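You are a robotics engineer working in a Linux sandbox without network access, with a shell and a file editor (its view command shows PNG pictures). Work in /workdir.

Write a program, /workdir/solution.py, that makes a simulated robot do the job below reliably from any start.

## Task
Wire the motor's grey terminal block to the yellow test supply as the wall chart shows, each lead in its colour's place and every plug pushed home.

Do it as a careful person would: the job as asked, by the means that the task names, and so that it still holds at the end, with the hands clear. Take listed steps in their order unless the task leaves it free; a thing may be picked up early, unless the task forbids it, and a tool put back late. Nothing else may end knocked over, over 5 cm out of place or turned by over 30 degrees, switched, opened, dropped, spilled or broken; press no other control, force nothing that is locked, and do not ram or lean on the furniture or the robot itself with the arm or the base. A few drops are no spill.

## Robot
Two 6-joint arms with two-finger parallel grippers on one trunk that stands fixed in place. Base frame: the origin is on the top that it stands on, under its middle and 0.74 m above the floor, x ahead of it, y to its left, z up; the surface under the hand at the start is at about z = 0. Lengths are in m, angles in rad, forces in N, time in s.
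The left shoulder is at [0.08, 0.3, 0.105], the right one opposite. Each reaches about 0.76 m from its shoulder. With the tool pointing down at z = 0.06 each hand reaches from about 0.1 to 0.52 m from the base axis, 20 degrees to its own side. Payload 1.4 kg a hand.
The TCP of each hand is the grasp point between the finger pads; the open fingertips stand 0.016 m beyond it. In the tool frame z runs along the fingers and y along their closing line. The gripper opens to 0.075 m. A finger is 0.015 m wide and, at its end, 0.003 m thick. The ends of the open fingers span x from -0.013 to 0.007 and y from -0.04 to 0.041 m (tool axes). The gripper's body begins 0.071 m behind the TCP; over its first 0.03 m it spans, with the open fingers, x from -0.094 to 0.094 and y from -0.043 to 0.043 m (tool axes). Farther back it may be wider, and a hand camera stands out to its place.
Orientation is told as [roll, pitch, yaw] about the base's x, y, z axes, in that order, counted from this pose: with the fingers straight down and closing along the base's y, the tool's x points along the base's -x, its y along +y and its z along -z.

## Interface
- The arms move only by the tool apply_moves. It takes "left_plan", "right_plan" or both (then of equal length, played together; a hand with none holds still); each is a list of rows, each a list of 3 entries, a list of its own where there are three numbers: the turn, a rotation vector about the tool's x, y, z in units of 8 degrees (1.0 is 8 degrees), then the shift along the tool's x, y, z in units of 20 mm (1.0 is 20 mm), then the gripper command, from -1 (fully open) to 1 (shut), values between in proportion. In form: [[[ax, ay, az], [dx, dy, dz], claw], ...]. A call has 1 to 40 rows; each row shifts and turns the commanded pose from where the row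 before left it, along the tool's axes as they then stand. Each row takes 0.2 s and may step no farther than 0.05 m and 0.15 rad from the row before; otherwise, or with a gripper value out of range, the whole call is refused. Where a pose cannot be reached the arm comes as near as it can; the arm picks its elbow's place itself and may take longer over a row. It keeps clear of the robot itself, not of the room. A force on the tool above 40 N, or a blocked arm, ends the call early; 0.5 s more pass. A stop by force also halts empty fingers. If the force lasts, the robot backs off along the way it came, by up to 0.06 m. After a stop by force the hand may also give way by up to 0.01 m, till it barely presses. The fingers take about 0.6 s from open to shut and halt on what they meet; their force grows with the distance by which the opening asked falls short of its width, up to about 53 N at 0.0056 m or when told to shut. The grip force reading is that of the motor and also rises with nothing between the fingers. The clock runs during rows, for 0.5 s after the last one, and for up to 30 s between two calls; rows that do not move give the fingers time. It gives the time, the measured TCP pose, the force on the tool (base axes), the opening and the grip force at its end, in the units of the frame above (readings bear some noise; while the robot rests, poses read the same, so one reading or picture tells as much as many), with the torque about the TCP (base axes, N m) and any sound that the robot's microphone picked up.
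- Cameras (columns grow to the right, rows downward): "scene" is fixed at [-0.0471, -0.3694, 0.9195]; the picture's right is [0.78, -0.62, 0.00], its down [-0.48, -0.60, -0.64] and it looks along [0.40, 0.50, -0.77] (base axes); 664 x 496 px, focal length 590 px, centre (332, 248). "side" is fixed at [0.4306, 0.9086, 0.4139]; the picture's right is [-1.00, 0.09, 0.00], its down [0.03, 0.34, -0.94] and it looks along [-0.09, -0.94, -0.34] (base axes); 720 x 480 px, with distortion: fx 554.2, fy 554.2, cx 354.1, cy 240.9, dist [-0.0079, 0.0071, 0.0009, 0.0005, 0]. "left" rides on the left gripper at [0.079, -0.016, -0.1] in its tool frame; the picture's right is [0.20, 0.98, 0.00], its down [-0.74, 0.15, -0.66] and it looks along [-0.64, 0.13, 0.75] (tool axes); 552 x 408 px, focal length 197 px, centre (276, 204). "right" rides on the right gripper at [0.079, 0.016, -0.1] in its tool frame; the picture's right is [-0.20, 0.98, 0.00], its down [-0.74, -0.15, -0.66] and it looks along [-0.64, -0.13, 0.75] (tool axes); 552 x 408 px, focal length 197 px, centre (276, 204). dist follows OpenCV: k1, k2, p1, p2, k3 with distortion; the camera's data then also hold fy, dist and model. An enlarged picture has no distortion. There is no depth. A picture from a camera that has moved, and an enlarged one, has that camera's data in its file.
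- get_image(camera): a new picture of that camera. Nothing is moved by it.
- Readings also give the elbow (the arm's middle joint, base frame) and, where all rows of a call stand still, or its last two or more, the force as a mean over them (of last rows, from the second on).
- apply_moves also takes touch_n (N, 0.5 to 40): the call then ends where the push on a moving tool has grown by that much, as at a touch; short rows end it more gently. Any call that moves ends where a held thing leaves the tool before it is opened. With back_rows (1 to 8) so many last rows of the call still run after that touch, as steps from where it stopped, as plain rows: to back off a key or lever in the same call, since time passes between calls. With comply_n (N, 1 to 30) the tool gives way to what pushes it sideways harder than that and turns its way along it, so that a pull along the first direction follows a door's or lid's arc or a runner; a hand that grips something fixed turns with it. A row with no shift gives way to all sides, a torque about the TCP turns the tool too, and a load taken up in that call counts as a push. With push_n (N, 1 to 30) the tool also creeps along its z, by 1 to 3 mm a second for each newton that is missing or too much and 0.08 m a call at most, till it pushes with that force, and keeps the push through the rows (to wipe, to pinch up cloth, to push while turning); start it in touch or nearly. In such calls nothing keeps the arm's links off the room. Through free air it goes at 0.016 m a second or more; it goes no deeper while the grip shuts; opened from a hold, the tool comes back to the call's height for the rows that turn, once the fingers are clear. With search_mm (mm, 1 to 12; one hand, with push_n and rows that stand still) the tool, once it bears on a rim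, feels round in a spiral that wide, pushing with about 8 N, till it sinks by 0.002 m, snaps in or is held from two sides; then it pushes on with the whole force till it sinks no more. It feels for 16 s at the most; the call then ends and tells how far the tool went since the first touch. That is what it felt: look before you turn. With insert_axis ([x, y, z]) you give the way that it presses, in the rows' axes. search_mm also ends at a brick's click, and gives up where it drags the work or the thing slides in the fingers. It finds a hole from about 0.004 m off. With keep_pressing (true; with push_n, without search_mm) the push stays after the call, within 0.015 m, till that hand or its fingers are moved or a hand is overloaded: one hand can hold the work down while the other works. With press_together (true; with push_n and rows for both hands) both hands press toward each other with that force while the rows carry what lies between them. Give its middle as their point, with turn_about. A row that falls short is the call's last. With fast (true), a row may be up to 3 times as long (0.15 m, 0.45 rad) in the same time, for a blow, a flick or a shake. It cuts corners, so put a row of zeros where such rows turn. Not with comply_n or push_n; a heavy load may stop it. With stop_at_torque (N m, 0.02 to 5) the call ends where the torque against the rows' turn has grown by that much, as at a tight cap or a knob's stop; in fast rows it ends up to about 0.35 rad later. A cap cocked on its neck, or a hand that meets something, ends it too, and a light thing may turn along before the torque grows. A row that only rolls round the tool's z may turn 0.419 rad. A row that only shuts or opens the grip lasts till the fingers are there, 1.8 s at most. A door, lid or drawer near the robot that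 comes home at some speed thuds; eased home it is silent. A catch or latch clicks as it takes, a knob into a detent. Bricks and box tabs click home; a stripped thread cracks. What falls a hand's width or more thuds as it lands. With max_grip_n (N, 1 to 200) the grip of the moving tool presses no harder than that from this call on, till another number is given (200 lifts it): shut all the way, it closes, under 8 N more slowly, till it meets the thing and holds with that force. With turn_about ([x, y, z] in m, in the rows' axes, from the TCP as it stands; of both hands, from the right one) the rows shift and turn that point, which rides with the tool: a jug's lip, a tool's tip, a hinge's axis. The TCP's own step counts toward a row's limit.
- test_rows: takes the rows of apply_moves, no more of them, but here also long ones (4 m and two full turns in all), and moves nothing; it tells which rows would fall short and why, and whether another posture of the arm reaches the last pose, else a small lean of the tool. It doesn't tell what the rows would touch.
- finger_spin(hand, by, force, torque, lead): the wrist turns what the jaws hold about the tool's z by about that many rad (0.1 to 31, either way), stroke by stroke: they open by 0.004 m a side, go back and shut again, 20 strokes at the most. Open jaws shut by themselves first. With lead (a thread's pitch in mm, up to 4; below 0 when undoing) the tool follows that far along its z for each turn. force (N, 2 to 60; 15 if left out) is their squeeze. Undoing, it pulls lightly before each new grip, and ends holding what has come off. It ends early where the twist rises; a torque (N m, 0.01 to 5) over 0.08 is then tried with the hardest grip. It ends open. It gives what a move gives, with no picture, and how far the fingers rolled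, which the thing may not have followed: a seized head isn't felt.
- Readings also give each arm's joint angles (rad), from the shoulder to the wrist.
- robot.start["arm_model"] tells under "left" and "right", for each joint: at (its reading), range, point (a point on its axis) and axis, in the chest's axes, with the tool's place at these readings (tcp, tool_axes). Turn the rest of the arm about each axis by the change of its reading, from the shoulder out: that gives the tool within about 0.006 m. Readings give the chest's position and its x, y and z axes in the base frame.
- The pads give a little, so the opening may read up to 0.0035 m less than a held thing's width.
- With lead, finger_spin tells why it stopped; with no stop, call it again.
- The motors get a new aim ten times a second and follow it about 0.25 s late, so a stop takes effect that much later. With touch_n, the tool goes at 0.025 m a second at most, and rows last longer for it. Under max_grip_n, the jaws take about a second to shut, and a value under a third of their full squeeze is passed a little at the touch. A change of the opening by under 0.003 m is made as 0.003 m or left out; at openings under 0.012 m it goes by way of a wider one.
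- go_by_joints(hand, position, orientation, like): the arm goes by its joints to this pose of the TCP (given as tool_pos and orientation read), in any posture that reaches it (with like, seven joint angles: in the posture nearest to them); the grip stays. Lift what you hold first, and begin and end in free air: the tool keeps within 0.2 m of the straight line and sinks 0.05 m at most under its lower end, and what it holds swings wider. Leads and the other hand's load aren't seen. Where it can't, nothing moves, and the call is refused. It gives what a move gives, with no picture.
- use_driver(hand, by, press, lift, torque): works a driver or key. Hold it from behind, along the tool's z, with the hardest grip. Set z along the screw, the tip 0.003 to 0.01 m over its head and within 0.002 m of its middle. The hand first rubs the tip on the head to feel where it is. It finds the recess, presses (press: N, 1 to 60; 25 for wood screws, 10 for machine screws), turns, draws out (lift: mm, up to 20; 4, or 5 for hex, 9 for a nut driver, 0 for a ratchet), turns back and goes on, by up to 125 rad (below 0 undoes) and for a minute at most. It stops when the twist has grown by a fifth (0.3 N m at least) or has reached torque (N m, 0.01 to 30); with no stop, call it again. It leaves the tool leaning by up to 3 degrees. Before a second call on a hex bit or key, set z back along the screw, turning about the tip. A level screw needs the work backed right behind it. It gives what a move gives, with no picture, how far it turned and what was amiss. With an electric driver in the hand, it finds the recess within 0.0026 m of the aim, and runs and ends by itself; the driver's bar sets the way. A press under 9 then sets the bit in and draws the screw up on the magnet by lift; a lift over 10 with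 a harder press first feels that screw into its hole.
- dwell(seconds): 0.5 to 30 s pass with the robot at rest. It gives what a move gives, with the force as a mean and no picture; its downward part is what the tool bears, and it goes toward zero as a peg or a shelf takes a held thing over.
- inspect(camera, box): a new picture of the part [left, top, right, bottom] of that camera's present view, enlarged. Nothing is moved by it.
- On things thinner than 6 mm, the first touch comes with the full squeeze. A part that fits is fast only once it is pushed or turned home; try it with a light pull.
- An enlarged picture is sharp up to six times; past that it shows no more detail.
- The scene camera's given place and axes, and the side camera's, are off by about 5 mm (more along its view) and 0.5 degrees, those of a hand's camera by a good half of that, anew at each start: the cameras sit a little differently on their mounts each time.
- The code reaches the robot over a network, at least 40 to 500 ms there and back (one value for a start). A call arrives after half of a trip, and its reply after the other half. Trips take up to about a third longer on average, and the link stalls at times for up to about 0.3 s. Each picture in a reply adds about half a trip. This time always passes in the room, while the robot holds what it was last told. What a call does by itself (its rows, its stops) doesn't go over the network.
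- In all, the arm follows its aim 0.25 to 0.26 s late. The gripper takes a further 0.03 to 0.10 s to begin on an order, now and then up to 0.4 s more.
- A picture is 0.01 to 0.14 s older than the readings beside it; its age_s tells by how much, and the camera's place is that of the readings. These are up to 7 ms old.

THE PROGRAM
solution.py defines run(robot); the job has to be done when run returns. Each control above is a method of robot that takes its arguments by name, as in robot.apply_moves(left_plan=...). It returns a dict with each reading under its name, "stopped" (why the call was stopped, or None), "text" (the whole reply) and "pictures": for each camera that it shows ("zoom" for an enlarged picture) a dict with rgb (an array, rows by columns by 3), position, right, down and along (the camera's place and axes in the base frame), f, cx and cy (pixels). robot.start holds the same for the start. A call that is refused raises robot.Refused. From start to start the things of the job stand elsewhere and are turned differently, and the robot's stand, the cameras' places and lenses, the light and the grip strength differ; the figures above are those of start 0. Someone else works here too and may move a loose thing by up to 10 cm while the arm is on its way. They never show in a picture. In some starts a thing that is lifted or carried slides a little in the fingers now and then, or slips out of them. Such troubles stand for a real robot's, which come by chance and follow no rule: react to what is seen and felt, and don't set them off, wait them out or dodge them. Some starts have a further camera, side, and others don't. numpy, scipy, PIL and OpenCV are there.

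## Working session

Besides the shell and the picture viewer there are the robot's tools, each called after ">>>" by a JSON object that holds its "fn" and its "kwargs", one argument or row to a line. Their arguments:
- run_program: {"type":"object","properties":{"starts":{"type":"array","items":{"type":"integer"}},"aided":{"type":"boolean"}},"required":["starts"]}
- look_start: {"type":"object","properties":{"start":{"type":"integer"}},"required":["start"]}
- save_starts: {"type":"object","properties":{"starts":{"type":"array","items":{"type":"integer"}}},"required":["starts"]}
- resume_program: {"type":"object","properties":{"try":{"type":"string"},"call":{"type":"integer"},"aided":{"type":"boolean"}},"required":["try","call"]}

Start 0 reads:
t: 0.0
left_tool_pos: [0.3989, 0.2946, 0.1154]
left_orientation: [-0.01, 0.004, 0.004]
left_ft_force: [-0.2, 1.2, 0.8]
left_moment: [-0.02, 0.0, 0.0]
left_grip_width: 0.075
left_gripper_force: 0.1
left_joint angles: [0.009, 0.438, 0.0, 1.328, 1.381, 1.56, 0.012]
left_elbow: [0.1921, 0.299, 0.3441]
right_tool_pos: [0.399, -0.2953, 0.1206]
right_orientation: [0.01, 0.017, -0.002]
right_ft_force: [-0.1, -0.1, -0.5]
right_moment: [0.01, 0.02, 0.0]
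right_grip_width: 0.075
right_gripper_force: 0.0
right_joint angles: [0.007, 0.454, 0.0, 1.288, 1.417, 1.56, 0.009]
right_elbow: [0.1961, -0.2989, 0.3419]
chest position: [0.0001, -0.0, 0.1049]
chest axes: [[1.0, 0.0, 0.0], [0.0, 1.0, 0.0], [0.0, 0.0, 1.0]]
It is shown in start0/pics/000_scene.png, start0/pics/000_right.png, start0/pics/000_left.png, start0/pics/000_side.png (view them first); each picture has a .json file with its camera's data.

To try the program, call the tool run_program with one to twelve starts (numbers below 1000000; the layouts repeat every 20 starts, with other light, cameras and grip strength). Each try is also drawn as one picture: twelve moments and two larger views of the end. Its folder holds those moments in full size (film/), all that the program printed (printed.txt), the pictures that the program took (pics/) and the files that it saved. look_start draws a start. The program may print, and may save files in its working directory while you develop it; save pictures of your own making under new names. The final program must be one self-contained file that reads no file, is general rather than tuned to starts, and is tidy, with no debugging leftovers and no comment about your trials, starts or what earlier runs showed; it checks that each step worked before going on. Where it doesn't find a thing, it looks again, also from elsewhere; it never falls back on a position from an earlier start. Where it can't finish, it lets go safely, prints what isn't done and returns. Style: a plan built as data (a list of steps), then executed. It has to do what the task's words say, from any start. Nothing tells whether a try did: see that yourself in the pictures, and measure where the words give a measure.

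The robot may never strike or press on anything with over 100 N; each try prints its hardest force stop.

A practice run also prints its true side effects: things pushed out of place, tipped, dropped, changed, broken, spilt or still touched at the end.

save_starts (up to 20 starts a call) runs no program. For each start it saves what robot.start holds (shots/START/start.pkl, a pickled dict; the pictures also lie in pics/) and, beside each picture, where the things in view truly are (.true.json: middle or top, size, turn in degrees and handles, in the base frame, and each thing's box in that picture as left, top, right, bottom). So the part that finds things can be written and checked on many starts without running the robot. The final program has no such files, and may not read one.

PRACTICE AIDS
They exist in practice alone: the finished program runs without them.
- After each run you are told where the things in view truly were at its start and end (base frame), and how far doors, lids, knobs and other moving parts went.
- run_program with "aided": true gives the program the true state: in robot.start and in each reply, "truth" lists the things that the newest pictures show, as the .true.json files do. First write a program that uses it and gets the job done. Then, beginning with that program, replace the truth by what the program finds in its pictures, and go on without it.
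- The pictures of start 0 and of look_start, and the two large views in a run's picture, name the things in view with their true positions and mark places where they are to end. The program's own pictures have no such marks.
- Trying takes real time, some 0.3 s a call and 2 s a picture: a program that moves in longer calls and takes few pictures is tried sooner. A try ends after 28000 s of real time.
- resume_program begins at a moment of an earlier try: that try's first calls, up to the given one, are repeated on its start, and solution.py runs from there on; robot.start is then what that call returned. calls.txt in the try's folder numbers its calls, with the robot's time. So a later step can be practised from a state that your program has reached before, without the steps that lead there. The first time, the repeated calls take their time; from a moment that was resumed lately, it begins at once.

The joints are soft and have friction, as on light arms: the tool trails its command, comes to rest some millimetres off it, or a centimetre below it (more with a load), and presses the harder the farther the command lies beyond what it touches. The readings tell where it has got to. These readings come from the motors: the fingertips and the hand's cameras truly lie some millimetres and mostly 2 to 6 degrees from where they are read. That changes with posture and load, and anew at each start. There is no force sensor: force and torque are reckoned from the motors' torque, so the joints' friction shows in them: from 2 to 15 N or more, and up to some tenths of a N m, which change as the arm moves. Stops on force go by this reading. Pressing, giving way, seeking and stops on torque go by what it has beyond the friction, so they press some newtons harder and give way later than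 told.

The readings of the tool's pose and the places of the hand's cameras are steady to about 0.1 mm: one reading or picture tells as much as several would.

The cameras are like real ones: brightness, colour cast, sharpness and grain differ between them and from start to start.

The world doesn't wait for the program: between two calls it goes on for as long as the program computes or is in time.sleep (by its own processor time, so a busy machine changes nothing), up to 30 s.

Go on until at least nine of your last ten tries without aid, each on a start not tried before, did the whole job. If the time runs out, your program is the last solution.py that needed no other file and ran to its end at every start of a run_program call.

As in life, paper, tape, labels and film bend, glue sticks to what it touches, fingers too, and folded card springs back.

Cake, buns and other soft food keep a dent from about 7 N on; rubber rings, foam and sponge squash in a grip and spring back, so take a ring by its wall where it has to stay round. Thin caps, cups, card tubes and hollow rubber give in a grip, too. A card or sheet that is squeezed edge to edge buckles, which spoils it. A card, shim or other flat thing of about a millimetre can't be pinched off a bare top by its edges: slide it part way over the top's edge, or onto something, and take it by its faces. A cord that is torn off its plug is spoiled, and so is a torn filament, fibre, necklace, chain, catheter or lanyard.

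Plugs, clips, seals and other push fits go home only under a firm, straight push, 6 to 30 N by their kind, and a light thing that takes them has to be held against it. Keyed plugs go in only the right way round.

```bash
cd /workdir; ls -laR . | head -50; cat start0/pics/*.json | head -200; nproc; free -g; python3 -c "import sys; print(sys.version)"; pip list 2>/dev/null
```

```text
.:
total 16
drwxr-xr-x  4 agent agent 4096 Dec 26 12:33 .
drwxr-xr-x 22 root  root  4096 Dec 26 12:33 ..
drwxr-xr-x  2 agent agent 4096 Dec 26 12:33 pics
drwxr-xr-x  3 agent agent 4096 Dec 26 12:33 start0

./pics:
total 8
drwxr-xr-x 2 agent agent 4096 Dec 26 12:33 .
drwxr-xr-x 4 agent agent 4096 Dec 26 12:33 ..

./start0:
total 12
drwxr-xr-x 3 agent agent 4096 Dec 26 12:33 .
drwxr-xr-x 4 agent agent 4096 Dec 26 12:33 ..
drwxr-xr-x 2 agent agent 4096 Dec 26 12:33 pics

./start0/pics:
total 1660
drwxr-xr-x 2 agent agent   4096 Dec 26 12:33 .
drwxr-xr-x 3 agent agent   4096 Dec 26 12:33 ..
-rw-r--r-- 1 agent agent    199 Jan  1  1970 000_left.json
-rw-r--r-- 1 agent agent 331047 Jan  1  1970 000_left.png
-rw-r--r-- 1 agent agent    198 Jan  1  1970 000_right.json
-rw-r--r-- 1 agent agent 278158 Jan  1  1970 000_right.png
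-rw-r--r-- 1 agent agent    196 Jan  1  1970 000_scene.json
-rw-r--r-- 1 agent agent 611292 Jan  1  1970 000_scene.png
-rw-r--r-- 1 agent agent    275 Jan  1  1970 000_side.json
-rw-r--r-- 1 agent agent 450194 Jan  1  1970 000_side.png
{"position": [0.3202, 0.2786, 0.2166], "right": [-0.2067, 0.9784, -0.0103], "down": [0.7409, 0.1633, 0.6514], "along": [0.6391, 0.1271, -0.7586], "f": 197.1, "cx": 276.0, "cy": 204.0, "age_s": 0.095}{"position": [0.3218, -0.2805, 0.2219], "right": [0.2042, 0.9789, 0.005], "down": [0.7499, -0.1597, 0.642], "along": [0.6292, -0.1275, -0.7667], "f": 197.1, "cx": 276.0, "cy": 204.0, "age_s": 0.114}{"position": [-0.0471, -0.3694, 0.9195], "right": [0.7821, -0.6231, 0.0], "down": [-0.4798, -0.6022, -0.638], "along": [0.3976, 0.499, -0.77], "f": 589.9, "cx": 332.0, "cy": 248.0, "age_s": 0.114}{"position": [0.4306, 0.9086, 0.4139], "right": [-0.9958, 0.0919, 0.0], "down": [0.0311, 0.3375, -0.9408], "along": [-0.0865, -0.9368, -0.3389], "f": 554.2, "cx": 354.1, "cy": 240.9, "fy": 554.2, "dist": [-0.0079, 0.0071, 0.0009, 0.0005, 0], "model": "radial", "age_s": 0.12}2
               total        used        free      shared  buff/cache   available
Mem:               3           0           3           0           0           3
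Swap:              0           0           0
3.13.15 (main, Aug  5 2026, 12:25:43) [GCC 15.3.0]
```

View /workdir/start0/pics/000_scene.png

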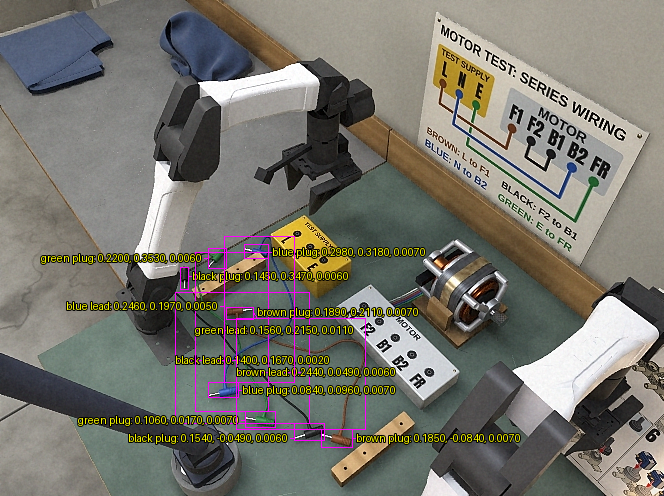

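View /workdir/start0/pics/000_right.png

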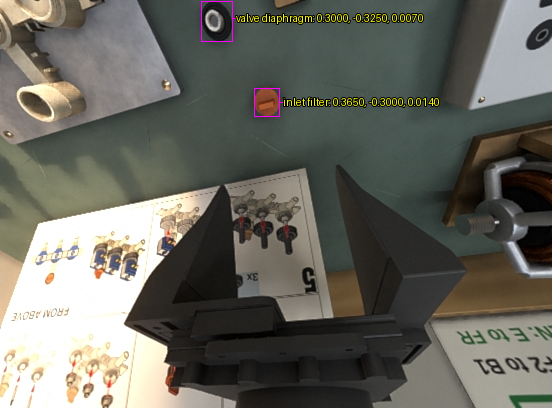

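View /workdir/start0/pics/000_left.png

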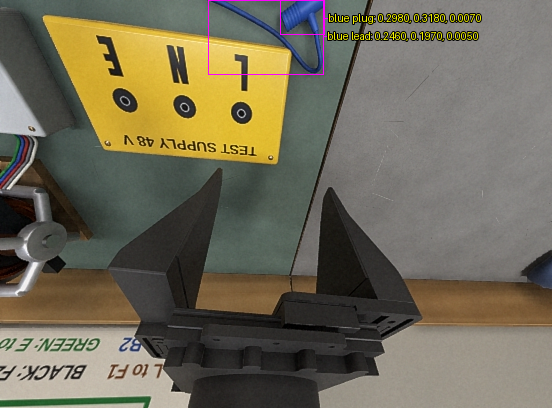

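View /workdir/start0/pics/000_side.png

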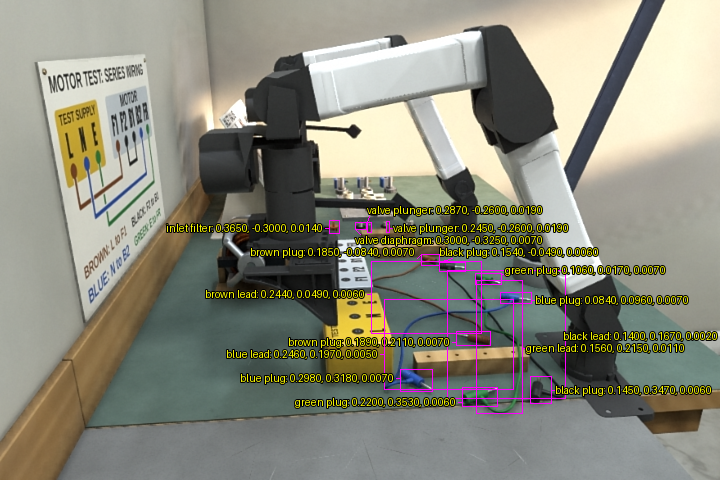

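>>> {"fn": "save_starts", "kwargs": {
  "starts": [0,1,2,3,4,5,6,7,8,9,10,11,12,13,14,15,16,17,18,19]
}}

```text
shots/0: start.pkl, pics/000_scene.true.json, pics/000_right.true.json, pics/000_left.true.json, pics/000_side.true.json
shots/1: start.pkl, pics/000_scene.true.json, pics/000_right.true.json, pics/000_left.true.json, pics/000_side.true.json
shots/2: start.pkl, pics/000_scene.true.json, pics/000_right.true.json, pics/000_left.true.json, pics/000_side.true.json
shots/3: start.pkl, pics/000_scene.true.json, pics/000_right.true.json, pics/000_left.true.json, pics/000_side.true.json
shots/4: start.pkl, pics/000_scene.true.json, pics/000_right.true.json, pics/000_left.true.json, pics/000_side.true.json
shots/5: start.pkl, pics/000_scene.true.json, pics/000_right.true.json, pics/000_left.true.json, pics/000_side.true.json
shots/6: start.pkl, pics/000_scene.true.json, pics/000_right.true.json, pics/000_left.true.json, pics/000_side.true.json
shots/7: start.pkl, pics/000_scene.true.json, pics/000_right.true.json, pics/000_left.true.json, pics/000_side.true.json
shots/8: start.pkl, pics/000_scene.true.json, pics/000_right.true.json, pics/000_left.true.json, pics/000_side.true.json
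shots/9: start.pkl, pics/000_scene.true.json, pics/000_right.true.json, pics/000_left.true.json, pics/000_side.true.json
shots/10: start.pkl, pics/000_scene.true.json, pics/000_right.true.json, pics/000_left.true.json, pics/000_side.true.json
shots/11: start.pkl, pics/000_scene.true.json, pics/000_right.true.json, pics/000_left.true.json, pics/000_side.true.json
shots/12: start.pkl, pics/000_scene.true.json, pics/000_right.true.json, pics/000_left.true.json, pics/000_side.true.json
shots/13: start.pkl, pics/000_scene.true.json, pics/000_right.true.json, pics/000_left.true.json, pics/000_side.true.json
shots/14: start.pkl, pics/000_scene.true.json, pics/000_right.true.json, pics/000_left.true.json, pics/000_side.true.json
shots/15: start.pkl, pics/000_scene.true.json, pics/000_right.true.json, pics/000_left.true.json, pics/000_side.true.json
shots/16: start.pkl, pics/000_scene.true.json, pics/000_right.true.json, pics/000_left.true.json, pics/000_side.true.json
shots/17: start.pkl, pics/000_scene.true.json, pics/000_right.true.json, pics/000_left.true.json, pics/000_side.true.json
shots/18: start.pkl, pics/000_scene.true.json, pics/000_right.true.json, pics/000_left.true.json, pics/000_side.true.json
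shots/19: start.pkl, pics/000_scene.true.json, pics/000_right.true.json, pics/000_left.true.json, pics/000_side.true.json
```

```bash
cd /workdir; ls -la shots/0 shots/0/pics; cat shots/0/pics/000_scene.true.json; python3 -c "
import pickle, numpy as np
s=pickle.load(open('shots/0/start.pkl','rb'))
for k,v in s.items():
    if k=='pictures':
        for c,p in v.items(): print(c,{a:(b.shape if hasattr(b,'shape') and b.size>10 else b) for a,b in p.items()})
    else: print(k,':',v)
"; python3 -c "
import numpy, scipy, cv2, PIL; print(numpy.__version__, scipy.__version__, cv2.__version__, PIL.__version__)
import pkgutil; print([m.name for m in pkgutil.iter_modules() if 'site-packages' in str(m.module_finder)])"; which gcc g++ cc; fc-list | head
```

```text
shots/0:
total 3316
drwxr-xr-x  3 agent agent    4096 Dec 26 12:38 .
drwxr-xr-x 22 agent agent    4096 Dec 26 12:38 ..
drwxr-xr-x  2 agent agent    4096 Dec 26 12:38 pics
-rw-r--r--  1 agent agent 3381265 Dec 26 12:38 start.pkl

shots/0/pics:
total 1704
drwxr-xr-x 2 agent agent   4096 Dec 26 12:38 .
drwxr-xr-x 3 agent agent   4096 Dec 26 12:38 ..
-rw-r--r-- 1 agent agent    199 Jan  1  1970 000_left.json
-rw-r--r-- 1 agent agent 348623 Jan  1  1970 000_left.png
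-rw-r--r-- 1 agent agent   2514 Jan  1  1970 000_left.true.json
-rw-r--r-- 1 agent agent    198 Jan  1  1970 000_right.json
-rw-r--r-- 1 agent agent 288598 Jan  1  1970 000_right.png
-rw-r--r-- 1 agent agent   2516 Jan  1  1970 000_right.true.json
-rw-r--r-- 1 agent agent    196 Jan  1  1970 000_scene.json
-rw-r--r-- 1 agent agent 612976 Jan  1  1970 000_scene.png
-rw-r--r-- 1 agent agent   2810 Jan  1  1970 000_scene.true.json
-rw-r--r-- 1 agent agent    275 Jan  1  1970 000_side.json
-rw-r--r-- 1 agent agent 443638 Jan  1  1970 000_side.png
-rw-r--r-- 1 agent agent   2926 Jan  1  1970 000_side.true.json
{"time_s": 0.0, "things": [{"name": "black lead", "centre": [0.14, 0.167, 0.002], "corners": [[0.121, 0.358, 0.003], [0.162, -0.039, 0.005], [0.162, -0.039, 0.005], [0.133, 0.359, 0.005]], "top_z": 0.005, "box": [175, 292, 309, 423]}, {"name": "black plug", "centre": [0.145, 0.347, 0.006], "size": [0.022, 0.013, 0.049], "yaw": 152.0, "tilt": 90, "foot_top_z": [-0.001, 0.013], "box": [180, 267, 188, 289]}, {"name": "black plug", "centre": [0.154, -0.049, 0.006], "size": [0.022, 0.013, 0.049], "yaw": 72.0, "tilt": 90, "foot_top_z": [-0.001, 0.013], "box": [294, 423, 324, 440]}, {"name": "green lead", "centre": [0.156, 0.215, 0.011], "corners": [[0.118, 0.021, 0.007], [0.122, 0.023, 0.008], [0.217, 0.374, 0.002], [0.198, 0.379, 0.004]], "top_z": 0.027, "box": [195, 252, 268, 411]}, {"name": "green plug", "centre": [0.22, 0.353, 0.006], "size": [0.022, 0.013, 0.049], "yaw": 112.0, "tilt": 90, "foot_top_z": [-0.003, 0.014], "box": [208, 248, 226, 268]}, {"name": "green plug", "centre": [0.106, 0.017, 0.007], "size": [0.022, 0.013, 0.049], "yaw": 41.0, "tilt": 90, "foot_top_z": [0.0, 0.014], "box": [245, 411, 275, 427]}, {"name": "brown lead", "centre": [0.244, 0.049, 0.006],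 "corners": [[0.176, 0.199, 0.007], [0.198, -0.08, 0.007], [0.313, -0.001, 0.007], [0.179, 0.202, 0.007]], "top_z": 0.013, "box": [236, 318, 365, 429]}, {"name": "brown plug", "centre": [0.189, 0.211, 0.007], "size": [0.022, 0.013, 0.049], "yaw": -120.0, "tilt": 90, "foot_top_z": [0.0, 0.013], "box": [226, 307, 253, 319]}, {"name": "brown plug", "centre": [0.185, -0.084, 0.007], "size": [0.022, 0.013, 0.049], "yaw": 36.0, "tilt": 90, "foot_top_z": [0.0, 0.013], "box": [321, 429, 352, 447]}, {"name": "blue lead", "centre": [0.246, 0.197, 0.005], "corners": [[0.093, 0.105, 0.009], [0.093, 0.105, 0.009], [0.336, 0.325, 0.006], [0.333, 0.329, 0.012]], "top_z": 0.014, "box": [224, 236, 294, 382]}, {"name": "blue plug", "centre": [0.298, 0.318, 0.007], "size": [0.022, 0.013, 0.049], "yaw": 35.0, "tilt": 90, "foot_top_z": [-0.002, 0.016], "box": [244, 244, 268, 258]}, {"name": "blue plug", "centre": [0.084, 0.096, 0.007], "size": [0.022, 0.013, 0.049], "yaw": 65.0, "tilt": 90, "foot_top_z": [-0.001, 0.015], "box": [208, 382, 238, 397]}, {"name": "inlet filter", "centre": [0.365, -0.3, 0.014], "size": [0.024, 0.024, 0.028], "yaw": -90.0, "tilt": 0, "foot_top_z": [0.0, 0.028]}, {"name": "valve diaphragm", "centre": [0.3, -0.325, 0.007], "size": [0.024, 0.024, 0.013], "yaw": 90.0, "tilt": 0, "foot_top_z": [0.0, 0.013]}, {"name": "valve plunger", "centre": [0.287, -0.26, 0.019], "size": [0.007, 0.007, 0.032], "yaw": 90.0, "tilt": 0, "foot_top_z": [0.003, 0.035]}, {"name": "valve plunger", "centre": [0.245, -0.26, 0.019], "size": [0.007, 0.007, 0.032], "yaw": 90.0, "tilt": 0, "foot_top_z": [0.003, 0.035]}]}stopped : None
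text : t: 0.0
left_tool_pos: [0.3989, 0.2946, 0.1154]
left_orientation: [-0.01, 0.004, 0.004]
left_ft_force: [-0.2, 1.2, 0.8]
left_moment: [-0.02, 0.0, 0.0]
left_grip_width: 0.075
left_gripper_force: 0.1
left_joint angles: [0.009, 0.438, 0.0, 1.328, 1.381, 1.56, 0.012]
left_elbow: [0.1921, 0.299, 0.3441]
right_tool_pos: [0.399, -0.2953, 0.1206]
right_orientation: [0.01, 0.017, -0.002]
right_ft_force: [-0.1, -0.1, -0.5]
right_moment: [0.01, 0.02, 0.0]
right_grip_width: 0.075
right_gripper_force: 0.0
right_joint angles: [0.007, 0.454, 0.0, 1.288, 1.417, 1.56, 0.009]
right_elbow: [0.1961, -0.2989, 0.3419]
chest position: [0.0001, -0.0, 0.1049]
chest axes: [[1.0, 0.0, 0.0], [0.0, 1.0, 0.0], [0.0, 0.0, 1.0]]
t : 0.0
left_tool_pos : [0.3989, 0.2946, 0.1154]
left_orientation : [-0.01, 0.004, 0.004]
left_ft_force : [-0.2, 1.2, 0.8]
left_moment : [-0.02, 0.0, 0.0]
left_grip_width : 0.075
left_gripper_force : 0.1
left_joint angles : [0.009, 0.438, 0.0, 1.328, 1.381, 1.56, 0.012]
left_elbow : [0.1921, 0.299, 0.3441]
right_tool_pos : [0.399, -0.2953, 0.1206]
right_orientation : [0.01, 0.017, -0.002]
right_ft_force : [-0.1, -0.1, -0.5]
right_moment : [0.01, 0.02, 0.0]
right_grip_width : 0.075
right_gripper_force : 0.0
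right_joint angles : [0.007, 0.454, 0.0, 1.288, 1.417, 1.56, 0.009]
right_elbow : [0.1961, -0.2989, 0.3419]
chest position : [0.0001, -0.0, 0.1049]
chest axes : [[1.0, 0.0, 0.0], [0.0, 1.0, 0.0], [0.0, 0.0, 1.0]]
scene {'position': array([-0.0471, -0.3694,  0.9195]), 'right': array([ 0.7821, -0.6231,  0.    ]), 'down': array([-0.4798, -0.6022, -0.638 ]), 'along': array([ 0.3976,  0.499 , -0.77  ]), 'f': 589.9, 'cx': 332.0, 'cy': 248.0, 'age_s': 0.114, 'rgb': (496, 664, 3)}
right {'position': array([ 0.3218, -0.2805,  0.2219]), 'right': array([0.2042, 0.9789, 0.005 ]), 'down': array([ 0.7499, -0.1597,  0.642 ]), 'along': array([ 0.6292, -0.1275, -0.7667]), 'f': 197.1, 'cx': 276.0, 'cy': 204.0, 'age_s': 0.114, 'rgb': (408, 552, 3)}
left {'position': array([0.3202, 0.2786, 0.2166]), 'right': array([-0.2067,  0.9784, -0.0103]), 'down': array([0.7409, 0.1633, 0.6514]), 'along': array([ 0.6391,  0.1271, -0.7586]), 'f': 197.1, 'cx': 276.0, 'cy': 204.0, 'age_s': 0.095, 'rgb': (408, 552, 3)}
side {'position': array([0.4306, 0.9086, 0.4139]), 'right': array([-0.9958,  0.0919,  0.    ]), 'down': array([ 0.0311,  0.3375, -0.9408]), 'along': array([-0.0865, -0.9368, -0.3389]), 'f': 554.2, 'cx': 354.1, 'cy': 240.9, 'fy': 554.2, 'dist': array([-0.0079,  0.0071,  0.0009,  0.0005,  0.    ]), 'model': 'radial', 'age_s': 0.12, 'rgb': (480, 720, 3)}
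arm_model : {'left': {'at': [0.0089, 0.43738, 0.0, 1.32767, 1.38056, 1.56067, 0.01309], 'range': [[-2.58309, 3.01942], [-1.53589, 2.05949], [0.0, 0.0], [0.03491, 3.05433], [-1.53589, 1.53589], [0.03491, 3.10669], [-2.05949, 2.05949]], 'point': [[0.06, 0.3, -0.0409], [0.08, 0.2998, 0.0], [0.08, 0.2998, 0.0], [0.1918, 0.2988, 0.2392], [0.4438, 0.2966, 0.2507], [0.483, 0.2963, 0.1766], [0.4433, 0.2963, 0.1414]], 'axis': [[0.0, 0.0, -1.0], [0.0088, 1.0, 0.0], [0.0, 0.0, 0.0], [0.0088, 1.0, 0.0], [0.0088, 1.0, 0.0], [1.0, -0.0088, -0.0041], [0.0041, 0.0101, 0.9999]], 'slides': [False, False, False, False, False, False, False], 'tcp': [0.3988, 0.2947, 0.0106], 'tool_axes': [[-1.0, -0.0042, 0.0042], [-0.0043, 0.9999, -0.0101], [-0.0041, -0.0101, -0.9999]]}, 'right': {'at': [0.00768, 0.45309, 0.0, 1.28788, 1.41738, 1.5605, 0.00855], 'range': [[-2.58309, 3.01942], [-1.53589, 2.05949], [0.0, 0.0], [0.03491, 3.05433], [-1.53589, 1.53589], [0.03491, 3.10669], [-2.05949, 2.05949]], 'point': [[0.06, -0.3, -0.0409], [0.08, -0.2998, 0.0], [0.08, -0.2998, 0.0], [0.1956, -0.2989, 0.2374], [0.4472, -0.297, 0.255], [0.4854, -0.2967, 0.1804], [0.4453, -0.2967, 0.1457]], 'axis': [[0.0, 0.0, 1.0], [-0.0077, 1.0, 0.0], [0.0, 0.0, 0.0], [-0.0077, 1.0, 0.0], [-0.0077, 1.0, 0.0], [-0.9998, -0.0077, 0.0169], [-0.017, 0.0101, -0.9998]], 'slides': [False, False, False, False, False, False, False], 'tcp': [0.3991, -0.2953, 0.0155], 'tool_axes': [[-0.9999, 0.0009, 0.017], [0.0011, 0.9999, 0.0101], [-0.017, 0.0101, -0.9998]]}}
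2.3.5 1.16.1 4.12.0 12.3.0
['OpenGL', 'PIL', 'absl', 'etils', 'fsspec', 'glfw', 'importlib_resources', 'mujoco', 'numpy', 'scipy', 'typing_extensions', 'zipp']which: no gcc in (/usr/local/sbin:/usr/local/bin:/usr/sbin:/usr/bin:/sbin:/bin)
which: no g++ in (/usr/local/sbin:/usr/local/bin:/usr/sbin:/usr/bin:/sbin:/bin)
which: no cc in (/usr/local/sbin:/usr/local/bin:/usr/sbin:/usr/bin:/sbin:/bin)
bash: fc-list: command not found
```

```bash
cd /workdir; mkdir -p v; python3 -c "
import pickle, numpy as np
from PIL import Image
for g in range(5):
    ims=[pickle.load(open(f'shots/{i}/start.pkl','rb'))['pictures']['scene']['rgb'] for i in range(4*g,4*g+4)]
    print([i.shape for i in ims])
    W=Image.new('RGB',(2*700,2*520))
    for k,i in enumerate(ims): W.paste(Image.fromarray(i),((k%2)*700,(k//2)*520))
    W.save(f'v/scene{g}.png')
"
```

```text
[(496, 664, 3), (496, 664, 3), (496, 664, 3), (496, 664, 3)]
[(496, 664, 3), (496, 664, 3), (496, 664, 3), (496, 664, 3)]
[(496, 664, 3), (496, 664, 3), (496, 664, 3), (496, 664, 3)]
[(496, 664, 3), (496, 664, 3), (496, 664, 3), (496, 664, 3)]
[(496, 664, 3), (496, 664, 3), (496, 664, 3), (496, 664, 3)]
```

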